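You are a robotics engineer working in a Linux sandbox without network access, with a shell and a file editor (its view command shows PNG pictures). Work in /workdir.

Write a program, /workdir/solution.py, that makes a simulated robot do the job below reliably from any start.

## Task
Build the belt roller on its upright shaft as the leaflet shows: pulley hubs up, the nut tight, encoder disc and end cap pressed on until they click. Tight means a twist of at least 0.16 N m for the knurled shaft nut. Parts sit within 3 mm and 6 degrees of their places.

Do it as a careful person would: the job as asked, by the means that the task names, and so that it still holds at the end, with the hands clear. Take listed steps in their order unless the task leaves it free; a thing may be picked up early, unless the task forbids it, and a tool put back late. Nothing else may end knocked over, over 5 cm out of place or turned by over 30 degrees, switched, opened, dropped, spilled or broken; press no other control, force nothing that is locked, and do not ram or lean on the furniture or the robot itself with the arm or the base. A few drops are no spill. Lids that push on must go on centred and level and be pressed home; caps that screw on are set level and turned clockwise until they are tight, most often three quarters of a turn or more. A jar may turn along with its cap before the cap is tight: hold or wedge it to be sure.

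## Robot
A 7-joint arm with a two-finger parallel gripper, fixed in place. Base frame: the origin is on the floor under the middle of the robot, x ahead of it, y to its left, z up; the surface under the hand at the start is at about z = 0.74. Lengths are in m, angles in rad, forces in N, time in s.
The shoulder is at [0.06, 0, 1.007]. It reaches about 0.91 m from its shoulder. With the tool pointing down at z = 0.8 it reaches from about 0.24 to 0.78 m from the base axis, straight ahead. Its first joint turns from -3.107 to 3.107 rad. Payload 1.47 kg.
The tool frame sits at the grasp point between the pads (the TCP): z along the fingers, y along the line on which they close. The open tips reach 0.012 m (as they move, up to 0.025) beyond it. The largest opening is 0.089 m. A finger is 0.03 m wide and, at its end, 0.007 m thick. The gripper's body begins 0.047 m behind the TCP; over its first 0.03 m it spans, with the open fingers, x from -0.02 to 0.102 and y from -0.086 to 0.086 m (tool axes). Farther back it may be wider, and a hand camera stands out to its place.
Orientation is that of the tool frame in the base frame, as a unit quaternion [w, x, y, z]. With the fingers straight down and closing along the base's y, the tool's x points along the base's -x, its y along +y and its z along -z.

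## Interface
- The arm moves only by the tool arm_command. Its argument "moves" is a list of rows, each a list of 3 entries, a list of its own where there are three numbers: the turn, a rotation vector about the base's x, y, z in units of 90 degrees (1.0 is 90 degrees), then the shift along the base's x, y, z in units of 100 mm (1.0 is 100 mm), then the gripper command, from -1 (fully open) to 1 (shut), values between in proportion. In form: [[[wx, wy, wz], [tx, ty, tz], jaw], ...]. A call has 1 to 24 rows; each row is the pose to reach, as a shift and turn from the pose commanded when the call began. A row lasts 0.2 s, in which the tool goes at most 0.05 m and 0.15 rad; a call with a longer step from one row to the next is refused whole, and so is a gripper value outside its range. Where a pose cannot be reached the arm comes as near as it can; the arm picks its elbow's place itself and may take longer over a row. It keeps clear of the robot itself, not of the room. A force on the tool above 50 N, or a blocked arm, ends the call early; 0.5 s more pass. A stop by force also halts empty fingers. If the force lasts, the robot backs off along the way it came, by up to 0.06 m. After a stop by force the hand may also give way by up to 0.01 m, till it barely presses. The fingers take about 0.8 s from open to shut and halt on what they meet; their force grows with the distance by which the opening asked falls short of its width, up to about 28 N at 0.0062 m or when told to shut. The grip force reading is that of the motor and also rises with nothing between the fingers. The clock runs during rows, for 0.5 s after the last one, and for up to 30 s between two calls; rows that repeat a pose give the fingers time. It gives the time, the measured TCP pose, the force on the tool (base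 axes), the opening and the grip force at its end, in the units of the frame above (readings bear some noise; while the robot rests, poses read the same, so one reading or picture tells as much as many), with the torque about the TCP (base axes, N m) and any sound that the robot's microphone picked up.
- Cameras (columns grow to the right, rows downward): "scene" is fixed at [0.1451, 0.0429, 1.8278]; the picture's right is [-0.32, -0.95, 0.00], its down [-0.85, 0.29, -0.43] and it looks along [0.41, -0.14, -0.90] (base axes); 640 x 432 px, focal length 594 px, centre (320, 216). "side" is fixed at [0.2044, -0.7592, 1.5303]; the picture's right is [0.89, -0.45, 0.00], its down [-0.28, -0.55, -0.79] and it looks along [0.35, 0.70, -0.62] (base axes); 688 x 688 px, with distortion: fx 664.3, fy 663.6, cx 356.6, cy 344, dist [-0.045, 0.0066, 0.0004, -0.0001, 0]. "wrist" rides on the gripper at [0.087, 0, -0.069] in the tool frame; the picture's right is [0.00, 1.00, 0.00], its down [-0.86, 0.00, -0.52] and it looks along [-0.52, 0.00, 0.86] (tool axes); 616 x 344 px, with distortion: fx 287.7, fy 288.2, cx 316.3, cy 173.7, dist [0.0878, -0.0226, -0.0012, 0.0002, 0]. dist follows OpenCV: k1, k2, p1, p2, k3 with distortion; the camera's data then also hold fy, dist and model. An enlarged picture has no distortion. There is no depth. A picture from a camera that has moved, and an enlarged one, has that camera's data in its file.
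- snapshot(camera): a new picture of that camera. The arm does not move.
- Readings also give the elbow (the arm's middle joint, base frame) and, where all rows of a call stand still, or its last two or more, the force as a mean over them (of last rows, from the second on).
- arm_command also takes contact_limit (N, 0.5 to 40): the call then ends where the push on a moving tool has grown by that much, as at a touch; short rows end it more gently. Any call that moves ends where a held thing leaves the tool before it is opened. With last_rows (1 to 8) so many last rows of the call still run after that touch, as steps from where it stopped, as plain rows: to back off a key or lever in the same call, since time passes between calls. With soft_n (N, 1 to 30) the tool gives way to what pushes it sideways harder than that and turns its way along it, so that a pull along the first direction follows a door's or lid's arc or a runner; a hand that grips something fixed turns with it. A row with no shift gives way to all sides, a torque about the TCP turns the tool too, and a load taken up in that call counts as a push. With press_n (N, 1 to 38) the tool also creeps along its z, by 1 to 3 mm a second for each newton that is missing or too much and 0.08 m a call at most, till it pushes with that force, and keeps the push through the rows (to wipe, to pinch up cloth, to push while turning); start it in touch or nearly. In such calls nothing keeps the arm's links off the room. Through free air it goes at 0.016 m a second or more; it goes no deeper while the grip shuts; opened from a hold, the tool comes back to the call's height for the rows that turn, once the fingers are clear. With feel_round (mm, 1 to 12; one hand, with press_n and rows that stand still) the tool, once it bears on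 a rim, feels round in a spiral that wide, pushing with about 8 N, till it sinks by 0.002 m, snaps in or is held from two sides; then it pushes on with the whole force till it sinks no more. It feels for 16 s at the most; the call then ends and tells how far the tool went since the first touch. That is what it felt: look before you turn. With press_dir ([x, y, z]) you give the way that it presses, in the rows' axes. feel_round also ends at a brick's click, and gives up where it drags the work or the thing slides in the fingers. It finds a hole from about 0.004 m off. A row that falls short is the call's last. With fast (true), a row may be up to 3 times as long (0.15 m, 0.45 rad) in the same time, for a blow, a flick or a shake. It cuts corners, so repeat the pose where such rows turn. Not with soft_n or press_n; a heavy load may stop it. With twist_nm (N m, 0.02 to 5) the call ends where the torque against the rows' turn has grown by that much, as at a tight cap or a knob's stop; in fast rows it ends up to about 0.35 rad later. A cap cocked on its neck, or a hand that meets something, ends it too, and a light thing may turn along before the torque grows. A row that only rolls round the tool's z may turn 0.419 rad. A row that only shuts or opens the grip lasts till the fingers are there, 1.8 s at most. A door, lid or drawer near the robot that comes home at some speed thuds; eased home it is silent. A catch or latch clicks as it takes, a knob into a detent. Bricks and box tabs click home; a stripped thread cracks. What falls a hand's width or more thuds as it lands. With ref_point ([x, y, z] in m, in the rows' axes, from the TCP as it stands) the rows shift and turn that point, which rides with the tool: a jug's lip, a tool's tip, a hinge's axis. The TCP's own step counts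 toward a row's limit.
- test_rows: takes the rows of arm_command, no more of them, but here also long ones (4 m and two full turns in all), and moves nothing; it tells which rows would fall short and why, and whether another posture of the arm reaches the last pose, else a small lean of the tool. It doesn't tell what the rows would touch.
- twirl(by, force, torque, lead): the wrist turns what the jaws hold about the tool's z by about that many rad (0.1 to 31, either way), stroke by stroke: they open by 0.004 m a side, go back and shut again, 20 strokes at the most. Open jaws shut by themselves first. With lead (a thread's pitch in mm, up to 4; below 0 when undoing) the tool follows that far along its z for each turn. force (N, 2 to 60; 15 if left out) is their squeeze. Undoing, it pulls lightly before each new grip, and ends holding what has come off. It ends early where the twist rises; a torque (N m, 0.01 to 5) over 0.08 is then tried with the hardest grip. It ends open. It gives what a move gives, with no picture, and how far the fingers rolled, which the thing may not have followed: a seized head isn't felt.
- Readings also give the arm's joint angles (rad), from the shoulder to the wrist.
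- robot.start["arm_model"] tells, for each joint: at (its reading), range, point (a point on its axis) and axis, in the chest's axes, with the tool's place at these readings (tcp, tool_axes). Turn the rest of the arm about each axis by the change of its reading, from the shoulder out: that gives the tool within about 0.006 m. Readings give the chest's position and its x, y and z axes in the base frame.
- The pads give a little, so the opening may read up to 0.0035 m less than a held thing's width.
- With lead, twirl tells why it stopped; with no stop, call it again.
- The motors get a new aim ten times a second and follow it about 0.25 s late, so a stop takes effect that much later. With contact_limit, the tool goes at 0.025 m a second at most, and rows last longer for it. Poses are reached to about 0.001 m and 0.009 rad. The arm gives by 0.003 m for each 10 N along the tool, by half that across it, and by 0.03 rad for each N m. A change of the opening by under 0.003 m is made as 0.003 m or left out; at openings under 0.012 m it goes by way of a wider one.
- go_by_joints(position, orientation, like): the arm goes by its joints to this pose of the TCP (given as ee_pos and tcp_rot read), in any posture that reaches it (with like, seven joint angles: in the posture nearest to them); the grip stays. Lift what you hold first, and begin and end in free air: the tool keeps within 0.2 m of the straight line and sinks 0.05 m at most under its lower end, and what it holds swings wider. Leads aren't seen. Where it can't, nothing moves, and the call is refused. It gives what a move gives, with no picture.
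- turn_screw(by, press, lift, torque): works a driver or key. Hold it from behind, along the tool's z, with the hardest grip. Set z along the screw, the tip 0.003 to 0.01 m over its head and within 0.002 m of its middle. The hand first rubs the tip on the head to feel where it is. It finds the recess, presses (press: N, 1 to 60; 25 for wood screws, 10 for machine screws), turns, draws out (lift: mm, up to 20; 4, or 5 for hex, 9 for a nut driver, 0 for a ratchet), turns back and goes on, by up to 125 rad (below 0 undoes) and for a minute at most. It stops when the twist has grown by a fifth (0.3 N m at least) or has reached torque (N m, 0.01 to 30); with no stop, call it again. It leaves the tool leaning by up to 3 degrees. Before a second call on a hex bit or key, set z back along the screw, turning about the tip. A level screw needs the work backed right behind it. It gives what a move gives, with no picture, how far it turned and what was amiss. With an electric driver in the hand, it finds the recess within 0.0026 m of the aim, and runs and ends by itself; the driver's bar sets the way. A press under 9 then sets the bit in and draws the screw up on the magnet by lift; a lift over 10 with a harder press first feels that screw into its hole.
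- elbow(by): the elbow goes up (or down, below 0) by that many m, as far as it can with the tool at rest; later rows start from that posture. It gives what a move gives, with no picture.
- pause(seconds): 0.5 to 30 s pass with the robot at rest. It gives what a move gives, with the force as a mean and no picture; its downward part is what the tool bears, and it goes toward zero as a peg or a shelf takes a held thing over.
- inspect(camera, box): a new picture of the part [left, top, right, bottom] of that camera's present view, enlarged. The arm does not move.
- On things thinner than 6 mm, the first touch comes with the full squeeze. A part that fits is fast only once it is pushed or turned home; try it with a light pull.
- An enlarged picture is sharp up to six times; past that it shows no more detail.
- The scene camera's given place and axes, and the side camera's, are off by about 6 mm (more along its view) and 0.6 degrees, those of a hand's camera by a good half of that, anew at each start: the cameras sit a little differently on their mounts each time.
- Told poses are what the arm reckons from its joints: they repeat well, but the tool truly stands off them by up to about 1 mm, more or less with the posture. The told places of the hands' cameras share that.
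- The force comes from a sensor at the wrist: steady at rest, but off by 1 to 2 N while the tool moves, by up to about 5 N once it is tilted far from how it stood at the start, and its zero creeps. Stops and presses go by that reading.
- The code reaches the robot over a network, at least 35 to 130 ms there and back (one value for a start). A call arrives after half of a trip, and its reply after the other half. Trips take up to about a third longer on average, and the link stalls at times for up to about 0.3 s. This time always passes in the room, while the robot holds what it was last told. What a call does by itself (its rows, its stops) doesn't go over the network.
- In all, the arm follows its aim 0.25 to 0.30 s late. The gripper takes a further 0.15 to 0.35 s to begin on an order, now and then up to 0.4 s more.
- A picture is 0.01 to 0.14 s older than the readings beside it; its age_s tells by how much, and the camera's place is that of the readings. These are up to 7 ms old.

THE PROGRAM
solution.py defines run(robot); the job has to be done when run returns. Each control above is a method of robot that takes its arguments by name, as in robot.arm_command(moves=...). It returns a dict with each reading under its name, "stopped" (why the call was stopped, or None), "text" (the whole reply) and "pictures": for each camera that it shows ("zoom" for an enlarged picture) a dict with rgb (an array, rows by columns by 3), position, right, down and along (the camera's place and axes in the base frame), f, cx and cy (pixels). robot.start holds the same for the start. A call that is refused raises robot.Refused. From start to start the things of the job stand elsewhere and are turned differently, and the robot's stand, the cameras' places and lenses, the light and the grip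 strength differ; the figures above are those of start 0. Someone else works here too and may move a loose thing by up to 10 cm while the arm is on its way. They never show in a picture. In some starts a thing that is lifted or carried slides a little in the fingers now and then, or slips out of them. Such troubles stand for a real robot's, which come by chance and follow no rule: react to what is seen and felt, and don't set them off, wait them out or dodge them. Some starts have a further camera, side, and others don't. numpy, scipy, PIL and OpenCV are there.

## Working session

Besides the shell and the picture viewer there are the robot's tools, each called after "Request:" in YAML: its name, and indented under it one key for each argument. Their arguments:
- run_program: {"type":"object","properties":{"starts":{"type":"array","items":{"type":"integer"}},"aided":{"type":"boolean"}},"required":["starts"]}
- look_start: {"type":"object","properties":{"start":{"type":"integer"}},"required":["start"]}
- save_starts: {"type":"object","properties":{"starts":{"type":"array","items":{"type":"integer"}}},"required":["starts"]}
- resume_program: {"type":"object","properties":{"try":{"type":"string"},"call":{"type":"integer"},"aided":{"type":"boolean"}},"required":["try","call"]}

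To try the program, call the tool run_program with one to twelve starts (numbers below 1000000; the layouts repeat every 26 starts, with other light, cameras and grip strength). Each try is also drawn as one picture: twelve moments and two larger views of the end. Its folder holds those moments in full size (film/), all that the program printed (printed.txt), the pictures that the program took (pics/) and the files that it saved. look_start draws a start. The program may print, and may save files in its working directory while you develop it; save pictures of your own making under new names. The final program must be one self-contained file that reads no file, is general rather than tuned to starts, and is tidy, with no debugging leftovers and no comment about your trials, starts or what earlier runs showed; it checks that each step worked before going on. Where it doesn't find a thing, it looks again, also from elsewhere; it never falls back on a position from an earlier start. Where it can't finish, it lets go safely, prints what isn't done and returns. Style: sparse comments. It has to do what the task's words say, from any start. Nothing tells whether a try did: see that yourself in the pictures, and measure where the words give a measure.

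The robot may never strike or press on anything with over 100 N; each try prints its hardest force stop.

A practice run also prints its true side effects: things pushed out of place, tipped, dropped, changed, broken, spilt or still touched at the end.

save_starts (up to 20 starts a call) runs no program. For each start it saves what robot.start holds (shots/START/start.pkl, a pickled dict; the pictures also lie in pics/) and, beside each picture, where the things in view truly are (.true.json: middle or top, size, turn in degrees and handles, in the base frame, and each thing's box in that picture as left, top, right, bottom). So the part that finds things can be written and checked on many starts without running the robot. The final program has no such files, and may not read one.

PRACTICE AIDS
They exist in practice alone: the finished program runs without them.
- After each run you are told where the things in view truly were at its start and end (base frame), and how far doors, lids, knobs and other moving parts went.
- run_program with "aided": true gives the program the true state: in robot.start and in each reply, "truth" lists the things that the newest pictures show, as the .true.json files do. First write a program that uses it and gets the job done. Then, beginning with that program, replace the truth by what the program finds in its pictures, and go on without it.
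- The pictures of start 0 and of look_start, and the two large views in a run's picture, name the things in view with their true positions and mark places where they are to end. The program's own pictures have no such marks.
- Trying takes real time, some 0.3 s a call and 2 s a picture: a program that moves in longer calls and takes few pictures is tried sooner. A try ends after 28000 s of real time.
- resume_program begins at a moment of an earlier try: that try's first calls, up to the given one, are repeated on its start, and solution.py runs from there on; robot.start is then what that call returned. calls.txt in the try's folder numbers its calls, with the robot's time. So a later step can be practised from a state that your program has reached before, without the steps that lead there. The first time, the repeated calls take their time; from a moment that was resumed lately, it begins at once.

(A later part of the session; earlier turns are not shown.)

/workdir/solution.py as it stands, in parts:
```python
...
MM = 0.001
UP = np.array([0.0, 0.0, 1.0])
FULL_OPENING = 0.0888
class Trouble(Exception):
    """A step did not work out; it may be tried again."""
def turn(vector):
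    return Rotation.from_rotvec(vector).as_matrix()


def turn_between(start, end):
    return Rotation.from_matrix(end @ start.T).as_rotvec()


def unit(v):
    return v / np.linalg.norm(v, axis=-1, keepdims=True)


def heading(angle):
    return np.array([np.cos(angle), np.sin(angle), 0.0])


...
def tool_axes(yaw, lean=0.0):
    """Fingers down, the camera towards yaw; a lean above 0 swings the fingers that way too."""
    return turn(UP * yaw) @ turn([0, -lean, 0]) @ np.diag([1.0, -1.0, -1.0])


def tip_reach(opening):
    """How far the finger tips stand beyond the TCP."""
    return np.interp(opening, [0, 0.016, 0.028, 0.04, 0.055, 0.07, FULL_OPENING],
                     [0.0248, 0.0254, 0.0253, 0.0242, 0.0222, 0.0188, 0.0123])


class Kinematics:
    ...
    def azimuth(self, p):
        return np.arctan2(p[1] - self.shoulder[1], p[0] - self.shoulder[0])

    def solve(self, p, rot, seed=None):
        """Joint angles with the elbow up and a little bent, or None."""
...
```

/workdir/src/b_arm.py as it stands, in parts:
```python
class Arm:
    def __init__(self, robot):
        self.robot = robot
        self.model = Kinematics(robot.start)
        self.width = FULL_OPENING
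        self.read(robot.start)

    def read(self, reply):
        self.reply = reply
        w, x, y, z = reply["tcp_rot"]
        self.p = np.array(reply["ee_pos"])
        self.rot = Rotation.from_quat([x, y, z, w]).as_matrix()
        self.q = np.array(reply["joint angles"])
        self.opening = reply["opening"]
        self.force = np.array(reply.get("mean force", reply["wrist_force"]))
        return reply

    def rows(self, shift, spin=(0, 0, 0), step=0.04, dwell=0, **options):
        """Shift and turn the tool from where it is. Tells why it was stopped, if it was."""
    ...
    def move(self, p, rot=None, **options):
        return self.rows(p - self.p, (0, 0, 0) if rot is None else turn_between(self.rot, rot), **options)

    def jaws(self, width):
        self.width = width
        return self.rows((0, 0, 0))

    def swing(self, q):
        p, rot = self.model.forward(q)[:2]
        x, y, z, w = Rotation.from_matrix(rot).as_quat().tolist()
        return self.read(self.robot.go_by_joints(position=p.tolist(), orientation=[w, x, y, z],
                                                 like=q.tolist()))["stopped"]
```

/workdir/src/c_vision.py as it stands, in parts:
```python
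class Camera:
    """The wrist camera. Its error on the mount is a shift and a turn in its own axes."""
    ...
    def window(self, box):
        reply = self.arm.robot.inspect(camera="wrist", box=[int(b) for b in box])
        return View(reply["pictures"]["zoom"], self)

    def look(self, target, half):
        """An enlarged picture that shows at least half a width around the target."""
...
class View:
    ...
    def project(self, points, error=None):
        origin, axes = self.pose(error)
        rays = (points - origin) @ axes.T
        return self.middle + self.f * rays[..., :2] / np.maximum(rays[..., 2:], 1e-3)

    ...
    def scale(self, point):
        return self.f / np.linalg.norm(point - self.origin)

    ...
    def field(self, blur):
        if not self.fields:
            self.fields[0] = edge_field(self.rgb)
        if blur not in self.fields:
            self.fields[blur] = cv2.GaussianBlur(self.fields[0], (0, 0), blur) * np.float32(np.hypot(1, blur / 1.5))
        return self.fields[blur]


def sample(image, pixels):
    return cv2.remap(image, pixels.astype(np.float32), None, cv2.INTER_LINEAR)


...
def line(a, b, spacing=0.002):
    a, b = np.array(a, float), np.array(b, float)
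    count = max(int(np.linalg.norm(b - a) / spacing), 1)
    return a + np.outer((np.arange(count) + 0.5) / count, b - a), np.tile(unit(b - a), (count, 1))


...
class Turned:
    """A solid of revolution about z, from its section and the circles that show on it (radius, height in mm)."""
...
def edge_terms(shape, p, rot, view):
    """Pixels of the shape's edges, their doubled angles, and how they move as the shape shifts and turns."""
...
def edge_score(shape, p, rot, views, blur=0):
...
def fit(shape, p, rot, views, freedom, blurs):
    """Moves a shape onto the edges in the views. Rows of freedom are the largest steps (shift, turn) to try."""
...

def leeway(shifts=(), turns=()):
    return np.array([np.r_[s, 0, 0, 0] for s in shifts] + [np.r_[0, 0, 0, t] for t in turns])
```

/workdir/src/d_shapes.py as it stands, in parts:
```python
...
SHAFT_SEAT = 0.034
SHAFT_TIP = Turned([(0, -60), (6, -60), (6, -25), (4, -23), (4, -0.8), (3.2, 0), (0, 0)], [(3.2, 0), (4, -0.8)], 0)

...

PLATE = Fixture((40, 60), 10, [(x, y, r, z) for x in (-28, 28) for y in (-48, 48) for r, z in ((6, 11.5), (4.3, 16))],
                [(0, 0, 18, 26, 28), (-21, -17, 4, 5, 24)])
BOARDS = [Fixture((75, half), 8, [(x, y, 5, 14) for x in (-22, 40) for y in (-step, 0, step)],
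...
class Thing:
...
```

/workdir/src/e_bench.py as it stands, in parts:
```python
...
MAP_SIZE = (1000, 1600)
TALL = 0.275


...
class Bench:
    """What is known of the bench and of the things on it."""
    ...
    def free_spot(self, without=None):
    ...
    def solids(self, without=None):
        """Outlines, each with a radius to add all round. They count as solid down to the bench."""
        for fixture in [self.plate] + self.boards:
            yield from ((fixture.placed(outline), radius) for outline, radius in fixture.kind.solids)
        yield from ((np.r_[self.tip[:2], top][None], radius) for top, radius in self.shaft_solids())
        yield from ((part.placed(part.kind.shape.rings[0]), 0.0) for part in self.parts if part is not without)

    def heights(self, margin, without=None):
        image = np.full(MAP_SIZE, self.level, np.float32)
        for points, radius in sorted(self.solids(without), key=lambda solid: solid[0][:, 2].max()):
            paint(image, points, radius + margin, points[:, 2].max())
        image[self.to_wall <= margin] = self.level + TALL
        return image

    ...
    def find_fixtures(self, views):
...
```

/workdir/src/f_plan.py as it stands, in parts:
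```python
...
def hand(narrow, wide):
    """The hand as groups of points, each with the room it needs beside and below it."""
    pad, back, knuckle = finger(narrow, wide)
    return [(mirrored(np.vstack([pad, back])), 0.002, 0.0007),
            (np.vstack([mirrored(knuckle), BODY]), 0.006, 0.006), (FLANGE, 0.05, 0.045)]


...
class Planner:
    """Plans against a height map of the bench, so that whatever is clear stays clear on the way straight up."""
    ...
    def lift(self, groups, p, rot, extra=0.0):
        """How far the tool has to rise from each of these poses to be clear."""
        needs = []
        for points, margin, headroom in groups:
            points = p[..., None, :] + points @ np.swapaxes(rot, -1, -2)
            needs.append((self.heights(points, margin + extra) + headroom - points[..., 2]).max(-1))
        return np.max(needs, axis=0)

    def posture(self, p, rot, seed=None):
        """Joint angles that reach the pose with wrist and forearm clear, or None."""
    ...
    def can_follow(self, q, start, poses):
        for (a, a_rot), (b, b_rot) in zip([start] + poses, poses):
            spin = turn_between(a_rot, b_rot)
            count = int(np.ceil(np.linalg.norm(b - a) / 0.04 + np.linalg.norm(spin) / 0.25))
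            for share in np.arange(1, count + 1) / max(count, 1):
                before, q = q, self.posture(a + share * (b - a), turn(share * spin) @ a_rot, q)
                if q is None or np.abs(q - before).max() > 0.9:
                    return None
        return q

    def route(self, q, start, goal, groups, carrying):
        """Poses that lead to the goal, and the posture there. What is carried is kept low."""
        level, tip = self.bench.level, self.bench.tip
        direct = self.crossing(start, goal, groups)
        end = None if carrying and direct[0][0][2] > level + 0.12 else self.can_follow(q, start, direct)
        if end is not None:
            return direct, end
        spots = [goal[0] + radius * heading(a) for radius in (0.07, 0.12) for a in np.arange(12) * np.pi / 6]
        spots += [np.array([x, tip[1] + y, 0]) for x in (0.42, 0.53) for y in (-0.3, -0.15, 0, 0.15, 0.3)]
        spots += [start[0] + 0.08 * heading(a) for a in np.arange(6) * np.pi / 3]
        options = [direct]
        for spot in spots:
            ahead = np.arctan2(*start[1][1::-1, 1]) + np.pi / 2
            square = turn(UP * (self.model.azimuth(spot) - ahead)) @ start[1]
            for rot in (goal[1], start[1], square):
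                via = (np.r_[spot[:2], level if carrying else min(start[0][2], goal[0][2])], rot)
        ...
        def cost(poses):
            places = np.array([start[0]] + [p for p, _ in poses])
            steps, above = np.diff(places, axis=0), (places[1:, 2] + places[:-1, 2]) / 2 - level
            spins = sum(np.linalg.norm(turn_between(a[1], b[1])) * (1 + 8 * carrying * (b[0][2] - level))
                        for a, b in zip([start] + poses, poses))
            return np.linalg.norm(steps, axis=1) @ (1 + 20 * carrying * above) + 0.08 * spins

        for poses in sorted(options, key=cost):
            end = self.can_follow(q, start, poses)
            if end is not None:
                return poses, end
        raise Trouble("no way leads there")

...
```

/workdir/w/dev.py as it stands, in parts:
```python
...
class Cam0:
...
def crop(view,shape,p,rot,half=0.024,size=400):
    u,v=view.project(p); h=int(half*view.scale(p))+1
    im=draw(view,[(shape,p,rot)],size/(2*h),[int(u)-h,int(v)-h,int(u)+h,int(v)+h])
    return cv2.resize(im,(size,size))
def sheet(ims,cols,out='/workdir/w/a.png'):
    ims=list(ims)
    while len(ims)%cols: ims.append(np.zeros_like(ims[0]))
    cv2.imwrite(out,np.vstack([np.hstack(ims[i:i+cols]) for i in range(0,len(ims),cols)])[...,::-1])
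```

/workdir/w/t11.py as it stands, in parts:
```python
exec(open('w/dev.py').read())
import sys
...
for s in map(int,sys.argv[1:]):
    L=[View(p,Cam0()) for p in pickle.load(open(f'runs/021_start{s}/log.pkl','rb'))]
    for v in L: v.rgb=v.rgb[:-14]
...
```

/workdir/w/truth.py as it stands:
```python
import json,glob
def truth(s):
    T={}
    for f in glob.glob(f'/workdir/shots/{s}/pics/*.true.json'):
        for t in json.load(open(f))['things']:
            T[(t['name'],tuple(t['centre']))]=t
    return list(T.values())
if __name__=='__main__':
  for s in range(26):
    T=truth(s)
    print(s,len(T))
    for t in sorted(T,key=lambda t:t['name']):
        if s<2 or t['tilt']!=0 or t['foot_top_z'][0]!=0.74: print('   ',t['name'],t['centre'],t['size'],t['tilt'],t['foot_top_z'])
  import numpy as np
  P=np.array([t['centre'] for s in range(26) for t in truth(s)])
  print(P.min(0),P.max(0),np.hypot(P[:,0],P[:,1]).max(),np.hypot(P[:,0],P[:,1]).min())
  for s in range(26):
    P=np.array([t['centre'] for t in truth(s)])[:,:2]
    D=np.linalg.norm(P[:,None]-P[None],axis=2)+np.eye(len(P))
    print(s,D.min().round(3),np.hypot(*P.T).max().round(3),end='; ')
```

```bash
cd /workdir && python - <<'E'
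import re
p='src/b_arm.py'; s=open(p).read()
s=s.replace("""        self.width = FULL_OPENING
        self.read""","""        self.width = FULL_OPENING
        self.sounds = []
        self.read""")
s=s.replace("""reply["wrist_force"]))
""","""reply["wrist_force"]))
        self.sounds += [line for line in reply["text"].splitlines() if line.startswith("heard")]
""")
open(p,'w').write(s)
p='src/c_vision.py'; s=open(p).read()
s=s.replace('''def leeway(''','''def seek(shape, p, rot, view, reach):
    """Slides a shape across the line of sight to where its edges fit best."""
    pixels, doubled, _, _ = edge_terms(shape, p, rot, view)
    if not len(pixels):
        return p
    step = reach * view.scale(p) / 12
    shifts = np.dstack(np.mgrid[-12:13, -12:13]).reshape(-1, 2) * step
    scores = sample(view.field(max(round(step), 1)), pixels + shifts[:, None]).reshape(len(shifts), -1) @ doubled.ravel()
    origin, axes = view.pose()
    return p + shifts[scores.argmax()] @ axes[:2] * ((p - origin) @ axes[2]) / view.f


def leeway(''')
open(p,'w').write(s)
p='src/e_bench.py'; s=open(p).read()
s=s.replace("TALL = 0.275\n","").replace("self.level + TALL","self.level + 1")
open(p,'w').write(s)
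E
cat > src/g_scout.py <<'E'


READY = np.array([0.43, 0.0, 1.08]), tool_axes(0, np.radians(15))
SURVEY_BOX = np.array([0.174, 0, 0.852, 0.65])


class Scout:
    """Moves the hand about and keeps the picture of the bench up to date."""

    def __init__(self, robot):
        self.arm, self.bench = Arm(robot), Bench()
        self.camera = Camera(self.arm)

    def planner(self, without=None):
        return Planner(self.bench, self.arm.model, without)

    def step(self, p, rot=None, **options):
        stop = self.arm.move(p, rot, **options)
        if stop:
            raise Trouble(stop)

    def go(self, p, rot, load=None, without=None):
        arm = self.arm
        groups = hand(arm.opening, arm.opening)
        if load:
            groups.append((load.placed(load.kind.shape.rings[0]), 0.003, 0.0))
        for pose in self.planner(without).route(arm.q, (arm.p, arm.rot), (p, rot), groups, bool(load)):
            if np.linalg.norm(pose[0] - arm.p) > 0.0004 or np.linalg.norm(turn_between(arm.rot, pose[1])) > 0.005:
                self.step(*pose)

    def get_ready(self):
        """Goes to the pose above the bench's near edge, with the elbow straight up."""
        if self.bench.to_wall is not None:
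            self.go(*READY)
        self.arm.jaws(FULL_OPENING)
        stop = self.arm.swing(self.arm.model.solve(*READY))
        if stop:
            raise Trouble(stop)

    def sweep(self, shift):
        self.get_ready()
        box, views = SURVEY_BOX * np.tile(self.camera.lens["rgb"].shape[1::-1], 2), []
        for row, (x, lean) in enumerate(((0.72, 31), (0.6, 22), (0.43, 15))):
            for y in (0.36, 0.12, -0.12, -0.36)[::(-1) ** row]:
                self.step(np.array([x, y, 1.04]) + shift, tool_axes(0, np.radians(lean)))
                views.append(self.camera.window(box))
        return views

    def feel_level(self):
        arm, spot = self.arm, self.bench.free_spot()
        arm.jaws(0.028)
        self.go(spot + UP * (tip_reach(arm.opening) + 0.025), tool_axes(arm.model.azimuth(spot)))
        if not arm.rows(-0.05 * UP, step=0.002, contact_limit=3):
            raise Trouble("the bench was not felt")
        rise = arm.p[2] - tip_reach(arm.opening) - self.bench.level
        self.step(arm.p + 0.04 * UP)
        if abs(rise) > 0.006:
            raise Trouble("the fingers met something other than the bench")
        self.bench.level += rise
        for fixture in [self.bench.plate] + self.bench.boards:
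            fixture.p[2] = self.bench.level
        self.bench.tip[2] = self.bench.level + SHAFT_LENGTH

    def calibrate(self):
        """Finds the camera's error on its mount, and the shaft, from pictures taken all round it."""
        arm, bench, camera = self.arm, self.bench, self.camera
        arm.jaws(FULL_OPENING)
        planner, pairs = self.planner(), []
        for yaw, lean in np.radians([(-135, 0), (-90, 0), (-70, 35), (-35, 0), (0, 35), (35, 0), (70, 35), (90, 0),
                                     (135, 0)]):
            rot = tool_axes(arm.model.azimuth(bench.tip) + yaw, lean)
            for back in (0, 0.02, 0.04):
                p = bench.tip + 0.06 * UP - 0.15 * lean * unit(rot[:, 0] * [1, 1, 0]) - back * heading(0)
                if planner.lift(hand(arm.opening, arm.opening), p, rot) < 0 and planner.posture(p, rot) is not None:
                    self.go(p, rot)
                    pairs.append((camera.look(bench.plate.p, 0.075), camera.look(bench.tip, 0.018)))
                    break
        self.pairs = pairs
        self.adjust(pairs)

    def adjust(self, pairs):
        bench, camera = self.bench, self.camera
        marks = np.vstack([PLATE.solids[0][0], [0, 0, 0.028]])

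        def placed(x):
            return Thing(PLATE, np.r_[x[6:8], bench.level], turn(UP * x[8]))

        def misses(x):
            seen = [(view, placed(x).placed(marks), pixels, 0.45) for view, pixels in plates]
            seen += [(view, x[9:], pixels, 1) for view, pixels in tips]
            gaps = [weight * (view.project(at, x[:6]) - pixels).ravel() / view.scale(np.atleast_2d(at)[0])
                    for view, at, pixels, weight in seen]
            upright = x[9:] - placed(x).p - UP * SHAFT_LENGTH
            return np.concatenate(gaps + [0.5 * upright, 0.05 * x[:3], 0.02 * x[3:6]]) / MM

        x = np.r_[camera.error, bench.plate.p[:2], np.arctan2(*bench.plate.rot[1::-1, 0]), bench.tip]
        for reach in (0.012, 0.004, 0.002):
            plates, tips = [], []
            for far, near in pairs:
                p = seek(PLATE.shape, bench.plate.p, bench.plate.rot, far, reach)
                plate = Thing(PLATE, *fit(PLATE.shape, p, bench.plate.rot, [far],
                                          leeway(0.002 * np.eye(3), [0.02 * UP]), [3, 2, 1, 1, 0, 0]))
                if plate.score > 0.45:
                    plates.append((far, far.project(plate.placed(marks))))
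                tip, score = self.tip_in(near, reach) if reach < 0.01 else (None, 0)
                if score > 0.35:
                    tips.append((near, near.project(tip)))
            x = least_squares(misses, x, loss="soft_l1", f_scale=0.5, x_scale=MM).x
            camera.error, bench.plate, bench.tip = x[:6], placed(x), x[9:]
            self.report = len(plates), len(tips), np.sqrt(np.mean(misses(x) ** 2)), np.abs(misses(x)).max()
        if min(len(plates), len(tips)) < 4 or np.median(np.abs(misses(x))) > 0.6:
            raise Trouble("the pictures of the shaft do not agree")

    def tip_in(self, view, reach):
        p = seek(SHAFT_TIP, self.bench.tip, np.eye(3), view, reach)
        return fit(SHAFT_TIP, p, np.eye(3), [view], leeway(MM * view.pose()[1][:2]), [3, 2, 1, 0, 0])[::2]
E
python - <<'E'
p='/workdir/src/f_plan.py'; s=open(p).read()
s=s.replace('''"""Poses that lead to the goal, and the posture there. What is carried is kept low."""''','''"""Poses that lead to the goal. What is carried is kept low."""''')
s=s.replace('''        end = None if carrying and direct[0][0][2] > level + 0.12 else self.can_follow(q, start, direct)
        if end is not None:
            return direct, end
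''','''        if not (carrying and direct[0][0][2] > level + 0.12) and self.can_follow(q, start, direct):
            return direct
''')
s=s.replace('''            end = self.can_follow(q, start, poses)
            if end is not None:
                return poses, end
''','''            if self.can_follow(q, start, poses):
                return poses
''')
s=s.replace('''                if q is None or np.abs(q - before).max() > 0.9:
                    return None
        return q
''','''                if q is None or np.abs(q - before).max() > 0.9:
                    return False
        return True
''')
open(p,'w').write(s)
E
cat > w/mk.sh <<'E'
#!/bin/bash
cd /workdir; cat src/[a-y]_*.py "$@" > solution.py
E
chmod +x w/mk.sh
cat > w/e14.py <<'E'


import pickle,time
def pack(v): return dict(rgb=v.rgb,f=v.f,cx=v.middle[0]+.5,cy=v.middle[1]+.5,position=v.told_origin,right=v.told_axes[0],down=v.told_axes[1],along=v.told_axes[2])
def run(robot):
    np.set_printoptions(precision=4,suppress=True,linewidth=170)
    s=Scout(robot); log={}
    try:
        views=s.sweep(0); log['survey']=[pack(v) for v in views]
        s.bench.find_fixtures(views); print('plate',s.bench.plate.p,s.bench.plate.score)
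        s.feel_level(); print('level',s.bench.level); log['level']=s.bench.level
        try: s.calibrate()
        finally: log['pairs']=[[pack(v) for v in p] for p in s.pairs]
        print(s.report,'err',s.camera.error,'plate',s.bench.plate.p,'tip',s.bench.tip, s.arm.reply['t'])
        log['error']=s.camera.error
    finally:
        pickle.dump(log,open('log.pkl','wb'))
E
w/mk.sh w/e14.py
```

```text
(no output)
```

Request:
run_program:
  starts: [0,27]

```text
start 0: the program crashed; ended at 85 s after 70 calls; force stops 0; side effects: none; picture: runs/022_start0/film.png
truly, at the start (base frame, m): ball bearing middle [0.472, -0.226, 0.744], turned -63.0 degrees; short spacer middle [0.518, 0.016, 0.745], turned 128.0 degrees; belt pulley middle [0.59, 0.228, 0.748], turned 149.0 degrees; belt pulley middle [0.446, -0.007, 0.748], turned -28.0 degrees; belt pulley middle [0.714, 0.053, 0.756], turned 46.0 degrees; long spacer middle [0.628, -0.422, 0.751], turned 159.0 degrees; belt pulley middle [0.564, 0.159, 0.748], turned -158.0 degrees; belt pulley middle [0.534, -0.124, 0.748], turned 177.0 degrees; belt pulley middle [0.397, 0.097, 0.748], turned -39.0 degrees; short spacer middle [0.733, -0.019, 0.745], turned 19.0 degrees; ball bearing middle [0.426, -0.104, 0.744], turned -44.0 degrees; knurled shaft nut middle [0.723, -0.129, 0.746], turned 4.0 degrees; encoder disc middle [0.515, 0.075, 0.746], turned -103.0 degrees; shaft end cap middle [0.571, 0.051, 0.747], turned -111.0 degrees
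truly, at the end (base frame, m): ball bearing middle [0.472, -0.226, 0.744], turned -63.0 degrees; short spacer middle [0.518, 0.016, 0.745], turned 128.0 degrees; belt pulley middle [0.59, 0.228, 0.748], turned 149.0 degrees; belt pulley middle [0.446, -0.007, 0.748], turned -28.0 degrees; belt pulley middle [0.714, 0.053, 0.756], turned 46.0 degrees; long spacer middle [0.628, -0.422, 0.751], turned 159.0 degrees; belt pulley middle [0.564, 0.159, 0.748], turned -158.0 degrees; belt pulley middle [0.534, -0.124, 0.748], turned 177.0 degrees; belt pulley middle [0.397, 0.097, 0.748], turned -39.0 degrees; short spacer middle [0.733, -0.019, 0.745], turned 19.0 degrees; ball bearing middle [0.426, -0.104, 0.744], turned -44.0 degrees; knurled shaft nut middle [0.723, -0.129, 0.746], turned 4.0 degrees; encoder disc middle [0.515, 0.075, 0.746], turned -103.0 degrees; shaft end cap middle [0.571, 0.051, 0.747], turned -111.0 degrees; leaflet middle [0.879, -0.207, 0.873], turned -90.0 degrees; spacer board middle [0.645, -0.265, 0.747], turned -90.0 degrees
plate [ 0.6333 -0.0577  0.74  ] 0.22253772792849635
level 0.7398
Traceback (most recent call last):
  File "solution.py", line 1046, in run
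    try: s.calibrate()
         ~~~~~~~~~~~^^
  File "solution.py", line 997, in calibrate
    self.adjust(pairs)
    ~~~~~~~~~~~^^^^^^^
  File "solution.py", line 1030, in adjust
    raise Trouble("the pictures of the shaft do not agree")
<run_path>.Trouble: the pictures of the shaft do not agree

start 27: the program crashed; ended at 84 s after 70 calls; force stops 0; side effects: none; picture: runs/022_start27/film.png
truly, at the start (base frame, m): ball bearing middle [0.621, -0.017, 0.744], turned 19.0 degrees; short spacer middle [0.764, -0.089, 0.745], turned 128.0 degrees; belt pulley middle [0.6, -0.123, 0.748], turned -14.0 degrees; belt pulley middle [0.564, -0.037, 0.748], turned 113.0 degrees; belt pulley middle [0.532, -0.1, 0.748], turned -86.0 degrees; long spacer middle [0.662, -0.396, 0.751], turned -91.0 degrees; belt pulley middle [0.571, 0.25, 0.748], turned 145.0 degrees; belt pulley middle [0.802, 0.135, 0.748], turned -21.0 degrees; belt pulley middle [0.709, 0.064, 0.756], turned 78.0 degrees; short spacer middle [0.573, -0.196, 0.745], turned -60.0 degrees; ball bearing middle [0.729, -0.455, 0.744], turned -135.0 degrees; knurled shaft nut middle [0.679, -0.146, 0.746], turned -177.0 degrees; encoder disc middle [0.747, -0.017, 0.746], turned -137.0 degrees; shaft end cap middle [0.544, -0.269, 0.747], turned -16.0 degrees
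truly, at the end (base frame, m): ball bearing middle [0.621, -0.017, 0.744], turned 19.0 degrees; short spacer middle [0.764, -0.089, 0.745], turned 128.0 degrees; belt pulley middle [0.6, -0.123, 0.748], turned -14.0 degrees; belt pulley middle [0.564, -0.037, 0.748], turned 113.0 degrees; belt pulley middle [0.532, -0.1, 0.748], turned -86.0 degrees; long spacer middle [0.662, -0.396, 0.751], turned -91.0 degrees; belt pulley middle [0.571, 0.25, 0.748], turned 145.0 degrees; belt pulley middle [0.802, 0.135, 0.748], turned -21.0 degrees; belt pulley middle [0.709, 0.064, 0.756], turned 78.0 degrees; short spacer middle [0.573, -0.196, 0.745], turned -60.0 degrees; ball bearing middle [0.729, -0.455, 0.744], turned -135.0 degrees; knurled shaft nut middle [0.679, -0.146, 0.746], turned -177.0 degrees; encoder disc middle [0.747, -0.017, 0.746], turned -137.0 degrees; shaft end cap middle [0.544, -0.269, 0.747], turned -16.0 degrees; leaflet middle [0.916, -0.206, 0.873], turned -90.0 degrees; pulley board middle [0.695, 0.16, 0.747], turned -90.0 degrees
plate [ 0.6863 -0.0524  0.74  ] 0.24403857068839632
level 0.7395958333333333
Traceback (most recent call last):
  File "solution.py", line 1046, in run
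    try: s.calibrate()
         ~~~~~~~~~~~^^
  File "solution.py", line 997, in calibrate
    self.adjust(pairs)
    ~~~~~~~~~~~^^^^^^^
  File "solution.py", line 1030, in adjust
    raise Trouble("the pictures of the shaft do not agree")
<run_path>.Trouble: the pictures of the shaft do not agree
```

```bash
cd /workdir && cat > w/t12.py <<'E'
exec(open('w/dev.py').read())
d=pickle.load(open(sys.argv[1]+'/log.pkl','rb'))
s=Scout.__new__(Scout); s.camera=Cam0(); s.bench=b=Bench(); b.level=d['level']
V=[View(p,s.camera) for p in d['survey']]; b.find_fixtures(V)
pairs=[[View(p,s.camera) for p in q] for q in d['pairs']]
try: s.adjust(pairs)
except Trouble as e: print(e)
print(s.report,s.camera.error,b.plate.p,b.tip)
ims=[]
for far,near in pairs:
    print(edge_score(PLATE.shape,b.plate.p,b.plate.rot,[far]),fit(PLATE.shape,b.plate.p,b.plate.rot,[far],leeway(0.002 * np.eye(3), [0.02 * UP]), [3, 2, 1, 1, 0, 0])[::2],s.tip_in(near,0.003))
for far,near in pairs[::2]: ims.append(crop(far,PLATE.shape,b.plate.p,b.plate.rot,0.075,380))
for far,near in pairs[::2]: ims.append(crop(near,SHAFT_TIP,b.tip,np.eye(3),0.018,380))
sheet(ims,len(ims)//2)
E
python w/t12.py runs/022_start0
```

```text
the pictures of the shaft do not agree
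(9, 1, np.float64(0.4597263717497569), np.float64(1.66355158859606)) [-0.0028  0.0069 -0.0114 -0.0192  0.0032 -0.0077] [ 0.634  -0.0552  0.7398] [ 0.6334 -0.0518  0.9641]
0.3739745499859564 (array([ 0.6345, -0.0552,  0.7384]), np.float64(0.4475499463204391)) (array([ 0.638 , -0.0526,  0.9659]), np.float64(0.2959834986554212))
0.2933768936575078 (array([ 0.634 , -0.055 ,  0.7349]), np.float64(0.4889568131527832)) (array([ 0.6347, -0.0512,  0.9645]), np.float64(0.2704050374556372))
0.16858260403742917 (array([ 0.6345, -0.0543,  0.7323]), np.float64(0.5269008897701483)) (array([ 0.6333, -0.0516,  0.9641]), np.float64(0.3668132274695164))
0.29232967576343666 (array([ 0.6336, -0.0556,  0.7367]), np.float64(0.4813357907597205)) (array([ 0.6288, -0.0501,  0.9668]), np.float64(0.23989063854390047))
0.2718111169515137 (array([ 0.6338, -0.0555,  0.734 ]), np.float64(0.5036750818476953)) (array([ 0.6306, -0.0544,  0.9639]), np.float64(0.3412221026484047))
0.3978683196893548 (array([ 0.6341, -0.0548,  0.7397]), np.float64(0.44959619007041535)) (array([ 0.6325, -0.0555,  0.9656]), np.float64(0.2810042873777359))
0.2061028133889829 (array([ 0.6342, -0.0557,  0.7317]), np.float64(0.5033171070021039)) (array([ 0.6325, -0.0579,  0.9635]), np.float64(0.32887401418984474))
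0.3521295581875965 (array([ 0.6341, -0.055 ,  0.7368]), np.float64(0.5250525992573518)) (array([ 0.6322, -0.0502,  0.9632]), np.float64(0.25608203862835))
0.3226303635118381 (array([ 0.6343, -0.0549,  0.7373]), np.float64(0.4611847076059586)) (array([ 0.6338, -0.0558,  0.966 ]), np.float64(0.2539274759769342))
```

View /workdir/w/a.png

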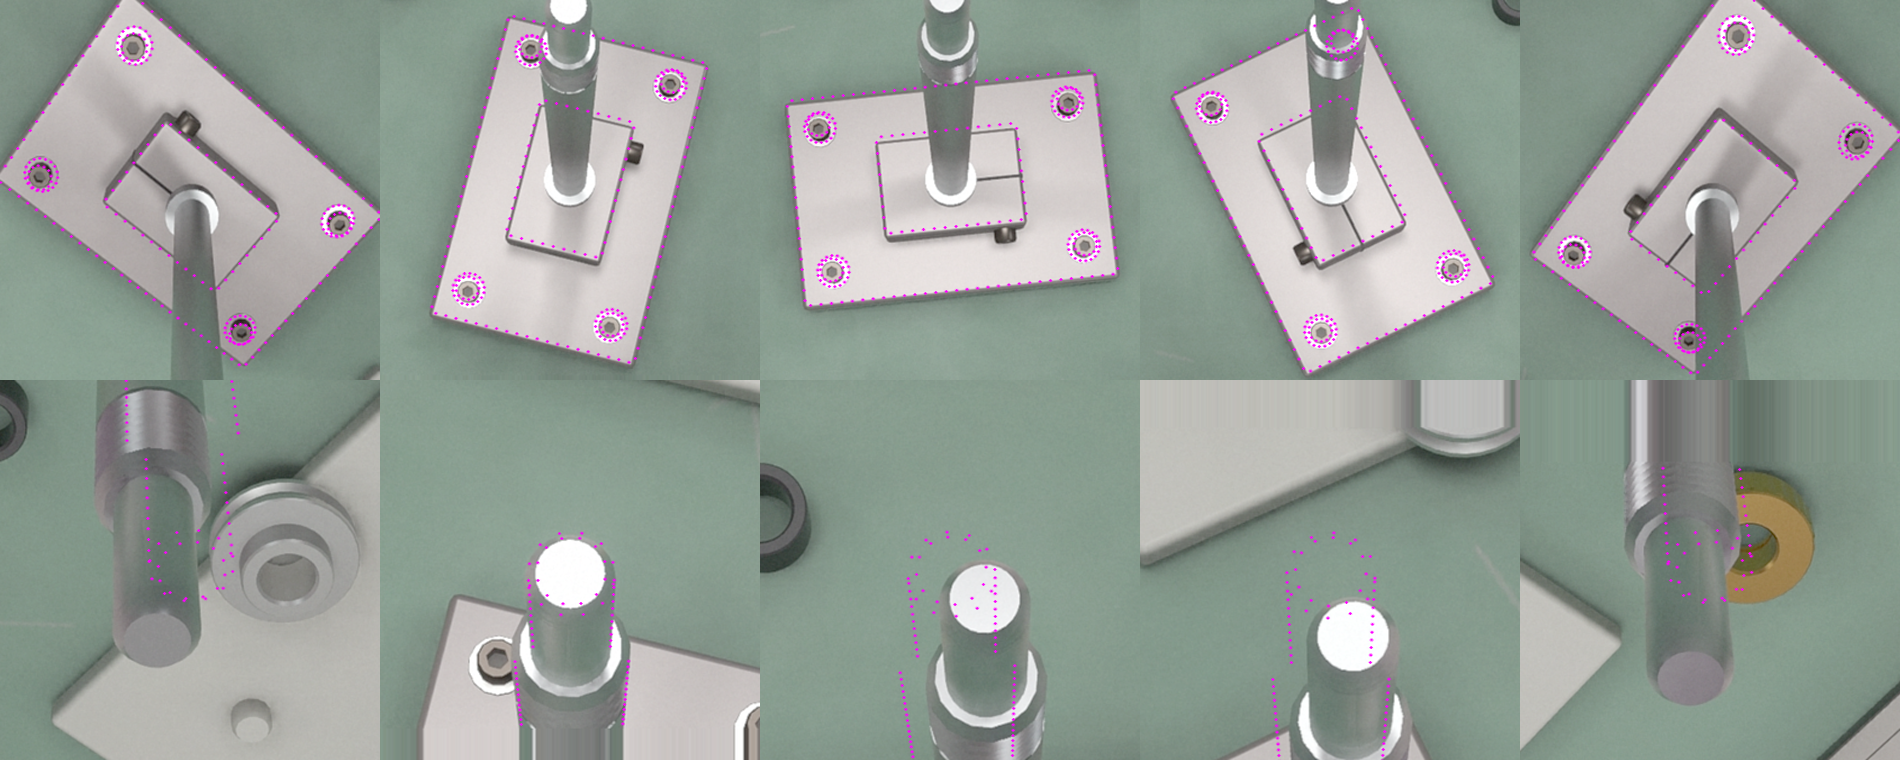

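```bash
cd /workdir && cat > w/t13.py <<'E'
exec(open('w/dev.py').read())
def load(path):
    d=pickle.load(open(path+'/log.pkl','rb'))
    s=Scout.__new__(Scout); s.camera=Cam0(); s.bench=b=Bench(); b.level=d['level']
    V=[View(p,s.camera) for p in d['survey']]; b.find_fixtures(V)
    return s,b,V,[[View(p,s.camera) for p in q] for q in d['pairs']]
if __name__=='__main__':
  ims=[]
  for path in sys.argv[1:]:
    s,b,V,pairs=load(path)
    for far,near in pairs:
        p,sc=s.tip_in(near,0.012); print(p,sc)
        ims.append(crop(near,SHAFT_TIP,p,np.eye(3),0.012,210))
  sheet(ims,9)
E
python w/t13.py runs/022_start0 runs/022_start27
```

```text
[ 0.6335 -0.0517  0.9669] 0.26638422070982637
[ 0.6314 -0.0533  0.9671] 0.29676316055312135
[ 0.6307 -0.0532  0.9641] 0.38530895203549936
[ 0.6279 -0.0661  0.9637] 0.22705682783145245
[ 0.6303 -0.0578  0.9643] 0.3028434867275829
[ 0.633  -0.0591  0.9651] 0.3574388257173448
[ 0.6351 -0.0593  0.9644] 0.41382000553078546
[ 0.6366 -0.0586  0.9648] 0.4463121146122275
[ 0.6378 -0.0555  0.9651] 0.32695666631226783
[ 0.6872 -0.058   0.9625] 0.3541699608060966
[ 0.6865 -0.0555  0.9624] 0.3092710374402176
[ 0.6874 -0.0601  0.9648] 0.35892526503330247
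[ 0.685  -0.0546  0.9641] 0.4016893192248949
[ 0.6883 -0.0546  0.9645] 0.25911811322410255
[ 0.6835 -0.0541  0.9663] 0.32160841918617566
[ 0.6835 -0.0522  0.9642] 0.3243570795420262
[ 0.6821 -0.0557  0.9665] 0.35271359117952317
[ 0.6823 -0.0583  0.9655] 0.45657055917352773
```

View /workdir/w/a.png

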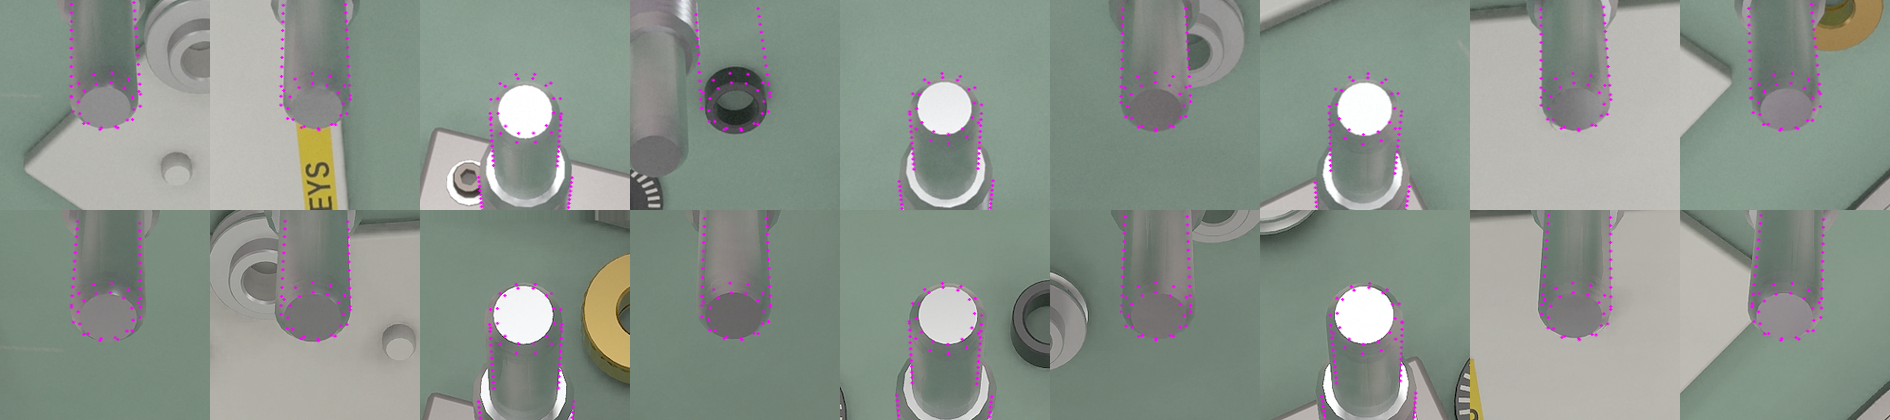

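```bash
cd /workdir && cat > w/t14.py <<'E'
exec(open('w/t13.py').read().split("if __name__")[0])
def icp(x,items,free_prior,iters=((10,3),(5,2),(3,1),(2,0),(2,0),(1.5,0))):
    # items(x)-> list of (view, points, tangents)
    for reach,blur in iters:
        obs=[]
        for view,P,T in items(x):
            px=view.project(P,x[:6]); t=unit(view.project(P+T*1e-4,x[:6])-px); n=t[:,::-1]*[1,-1]
            ds=np.linspace(-reach,reach,41); d2=np.c_[n[:,0]**2-n[:,1]**2,2*n[:,0]*n[:,1]]
            r=(sample(view.field(blur),px[:,None]+ds[None,:,None]*n[:,None])*d2[:,None]).sum(-1)
            k=r.argmax(1); w=np.clip(r.max(1),0,1)*(k>0)*(k<40)
            obs.append((px+ds[k,None]*n,n,w/view.scale(P[0])/MM))
        def res(x): return np.concatenate([((view.project(P,x[:6])-q)*n).sum(1)*w for (view,P,T),(q,n,w) in zip(items(x),obs)]+[free_prior(x)])
        x=least_squares(res,x,loss='soft_l1',f_scale=0.15,x_scale=MM).x
    return x,np.sqrt(np.mean(res(x)**2))
A=np.linspace(0,2*np.pi,36,endpoint=False); C=np.c_[np.cos(A),np.sin(A),0*A]; TT=np.c_[-np.sin(A),np.cos(A),0*A]
maps=[]
for path in sys.argv[1:]:
    s,b,V,pairs=load(path)
    pl=[];tp=[]
    for far,near in pairs:
        p=seek(PLATE.shape,b.plate.p,b.plate.rot,far,0.012); f=Thing(PLATE,*fit(PLATE.shape,p,b.plate.rot,[far],leeway(0.002*far.pose()[1][:2],[0.02*UP]),[3,2,1,1,0,0]))
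        pl.append((far,far.project(f.placed(np.array([[0,0,0.014]]))),far.project(f.placed(np.array([[0,0.05,0.014],[0,-0.05,0.014]])))))
        tp.append((near,near.project(s.tip_in(near,0.012)[0])))
    def res(x):
        r=[]
        for v,c,e in pl:
            r+=list(((v.project(np.r_[x[6:8],b.level+0.014],x[:6])-c[0])/v.scale(b.plate.p)))
            d=v.project(np.r_[x[6:8],b.level+0.014]+np.outer([0.05,-0.05],heading(x[8]+np.pi/2)),x[:6]); d=unit(d[0]-d[1]); e=unit(e[0]-e[1]); r.append(0.1*(d[0]*e[1]-d[1]*e[0]))
        for v,c in tp: r+=list((v.project(x[9:12],x[:6])-c)/v.scale(b.tip))
        return np.r_[r,0.1*x[:3],0.05*x[3:6],x[11]-b.level-SHAFT_LENGTH]/MM
    x=np.r_[np.zeros(6),b.plate.p[:2],np.arctan2(*b.plate.rot[1::-1,0]),b.tip]
    x=least_squares(res,x,loss='cauchy',f_scale=0.5,x_scale=MM).x; print(x,np.median(np.abs(res(x))))
    def items(x):
        R=turn(UP*x[8]); out=[]
        for far,near in pairs:
            P=np.vstack([C*r+[sx*x[12],sy*x[13],z] for sx in (-1,1) for sy in (-1,1) for r,z in ((x[14],x[15]),)]+[C*x[16]+[0,0,x[17]]])
            out.append((far,P@R.T+np.r_[x[6:8],b.level],np.tile(TT,(5,1))@R.T))
            out.append((near,np.tile(C*x[18]+x[9:12],(3,1)),np.tile(TT,(3,1))))
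        return out
    x=np.r_[x,0.028,0.048,0.006,0.0115,0.01,0.034,0.0031]
    x,e=icp(x,items,lambda x:np.r_[(x[17]-0.034)/MM*10,0.1*x[:3]/MM],((3,1),(3,1),(2,0),(2,0),(1.5,0))); print(x[:12],x[12:]*1000,e, 'len',x[11]-b.level)
    s.camera.error=x[:6]
    def prof(views,cs,rs,zs):
        M=np.zeros((len(zs),len(rs)))
        for v in views:
            for c in cs:
              for i,z in enumerate(zs):
                P=c+C[None]*rs[:,None,None]+UP*z; px=v.project(P); t=unit(v.project(P+TT*1e-4)-px); n=t[...,::-1]*[1,-1]
                M[i]+=(sample(v.field(0),px)*np.dstack([n[...,0]**2-n[...,1]**2,2*n[...,0]*n[...,1]])).sum(-1).mean(1)
        M/=len(views)*len(cs)
        pk=(M==ndimage.maximum_filter(M,(15,5)))&(M>0.17)
        print([(round(rs[j]*1000,2),round(zs[i]*1000,1),round(M[i,j],2)) for i,j in zip(*np.nonzero(pk))])
    np.set_printoptions(legacy='1.25')
    prof([n for f,n in pairs],[x[9:12]],np.arange(2,7.5,0.05)*MM,np.arange(-45,2,0.1)*MM)
    R=turn(UP*x[8]); c0=np.r_[x[6:8],b.level]
    prof([f for f,n in pairs],[c0+R@[sx*x[12],sy*x[13],0] for sx in (-1,1) for sy in (-1,1)],np.arange(1.5,8,0.1)*MM,np.arange(8,20,0.2)*MM)
    prof([f for f,n in pairs],[c0],np.arange(5,13,0.1)*MM,np.arange(24,40,0.2)*MM)
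    for far,near in pairs: print(np.round((s.__class__.tip_in(type('o',(),{'bench':type('b',(),{'tip':x[9:12]})}),near,0.002)[0]-x[9:12])*1000,2),end='')
    print()
E
python w/t14.py runs/022_start0 runs/022_start27
```

```text
[-0.0008 -0.0049  0.0121  0.0015  0.0126 -0.0071  0.6339 -0.0555 -0.0073  0.6339 -0.0554  0.9597] 0.21932782091186268
[-0.0011 -0.004  -0.0027  0.0056  0.011  -0.0041  0.634  -0.0553 -0.0007  0.634  -0.0551  0.9649] [30.1684 50.615   6.8354  7.5536 10.284  34.      3.0174] 0.0947829387935911 len 0.22509599043436312
[(5.95, -24.1, 0.23), (4.0, -22.2, 0.2), (4.95, -22.2, 0.22), (4.05, -2.9, 0.2), (4.0, -1.5, 0.28), (3.0, 0.0, 0.5)]
[]
[(7.5, 31.6, 0.22), (7.4, 39.8, 0.19)]
[-0.02 -0.16 -0.07][-0.05 -0.19 -0.12][ 0.37 -0.04  0.01][ 0.15 -0.04 -0.08][-0.21  0.15 -0.01][ 0.26  0.16 -0.19][-0.12  0.35  0.02][ 0.05  0.29 -0.18][-0.01 -0.14  0.06]
[ 0.0018 -0.0002  0.0121  0.0022 -0.0031 -0.0031  0.6837 -0.0571 -0.0031  0.6842 -0.0567  0.9643] 0.14533664445706013
[ 0.0017  0.0001  0.0103  0.0021 -0.0042  0.002   0.6839 -0.057   0.0025  0.6843 -0.0567  0.9651] [27.5231 47.5836  4.8845 11.1772  8.9682 33.9986  3.0013] 0.1539263384438618 len 0.22553596208383397
[(5.95, -24.3, 0.25), (4.95, -22.4, 0.28), (4.05, -22.3, 0.22), (4.05, -1.7, 0.28), (3.0, 0.0, 0.5)]
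[(3.8, 8.0, 0.3), (4.9, 11.2, 0.37), (3.1, 11.4, 0.28), (1.9, 14.0, 0.22), (3.7, 14.0, 0.33), (2.9, 16.6, 0.26), (4.7, 16.8, 0.22)]
[(9.4, 28.4, 0.23), (6.0, 34.0, 0.36), (9.0, 34.2, 0.43)]
[-0.21 -0.12 -0.14][ 0.01 -0.38 -0.23][-0.09  0.19 -0.01][ 0.28 -0.22 -0.22][ 0.19 -0.08  0.01][ 0.22  0.07 -0.14][-0.46 -0.13 -0.02][ 0.14  0.28 -0.18][-0.22  0.11 -0.14]
```

```bash
cd /workdir && python - <<'E'
p='/workdir/src/d_shapes.py'; s=open(p).read()
s=s.replace("""SHAFT_TIP = Turned([(0, -60), (6, -60), (6, -25), (4, -23), (4, -0.8), (3.2, 0), (0, 0)], [(3.2, 0), (4, -0.8)], 0)""",
"""SHAFT_TIP = Turned([(0, -30), (6, -30), (6, -24.2), (5, -22.3), (4, -22.3), (4, -1.6), (3, 0), (0, 0)],
                   [(3, 0), (3, 0), (3, 0), (4, -1.6), (5, -22.3)], 0)""")
s=s.replace("""for x in (-28, 28) for y in (-48, 48) for r, z in ((6, 11.5), (4.3, 16))],
                [(0, 0, 18, 26, 28), (-21, -17, 4, 5, 24)])""","""for x in (-27.5, 27.5) for y in (-47.5, 47.5)
                               for r, z in ((4.9, 11.2), (3.7, 14))] + [(0, 0, 9, 34)],
                [(0, 0, 18, 26, 28), (-21, -17, 4, 5, 24)])""")
open(p,'w').write(s)
p='/workdir/src/g_scout.py'; s=open(p).read()
a=s.index("        for yaw, lean in np.radians([(-135"); b=s.index("        self.pairs = pairs")
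s=s[:a]+'''        for yaw, lean, ahead, aside in ROUND_THE_SHAFT:
            yaw = arm.model.azimuth(bench.tip) + np.radians(yaw)
            rot = tool_axes(yaw, np.radians(lean))
            for back in (0, 0.02, 0.04):
                p = bench.tip + turn(UP * yaw) @ [ahead, aside, 0.06] - back * heading(0)
                if planner.lift(hand(arm.opening, arm.opening), p, rot) < 0 and planner.posture(p, rot) is not None:
                    self.go(p, rot)
                    pairs.append((camera.look(bench.plate.p, 0.075), camera.look(bench.tip, 0.02)))
                    break
'''+s[b:]
s=s.replace('''0.852, 0.65])
''','''0.852, 0.65])
ROUND_THE_SHAFT = [(-135, 0, 0, 0), (-90, 0, -0.01, -0.09), (-70, 35, -0.06, 0.07), (-20, 0, -0.02, 0.09),
                   (0, 35, -0.1, 0), (20, 0, -0.02, -0.09), (70, 35, -0.06, -0.07), (90, 0, -0.01, 0.09),
                   (135, 0, 0, 0)]
''')
s=s.replace("if reach < 0.01 else (None, 0)","").replace("near, reach) \n","near, reach)\n").replace("score > 0.35:","score > 0.25:").replace("score > 0.45:","score > 0.35:")
s=s.replace('loss="soft_l1"','loss="cauchy"')
open(p,'w').write(s)
E
sed -i 's/^        try: s.calibrate()/        try: s.calibrate()\n        except Trouble as e: print(e)/' w/e14.py; w/mk.sh w/e14.py
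```

```text
(no output)
```

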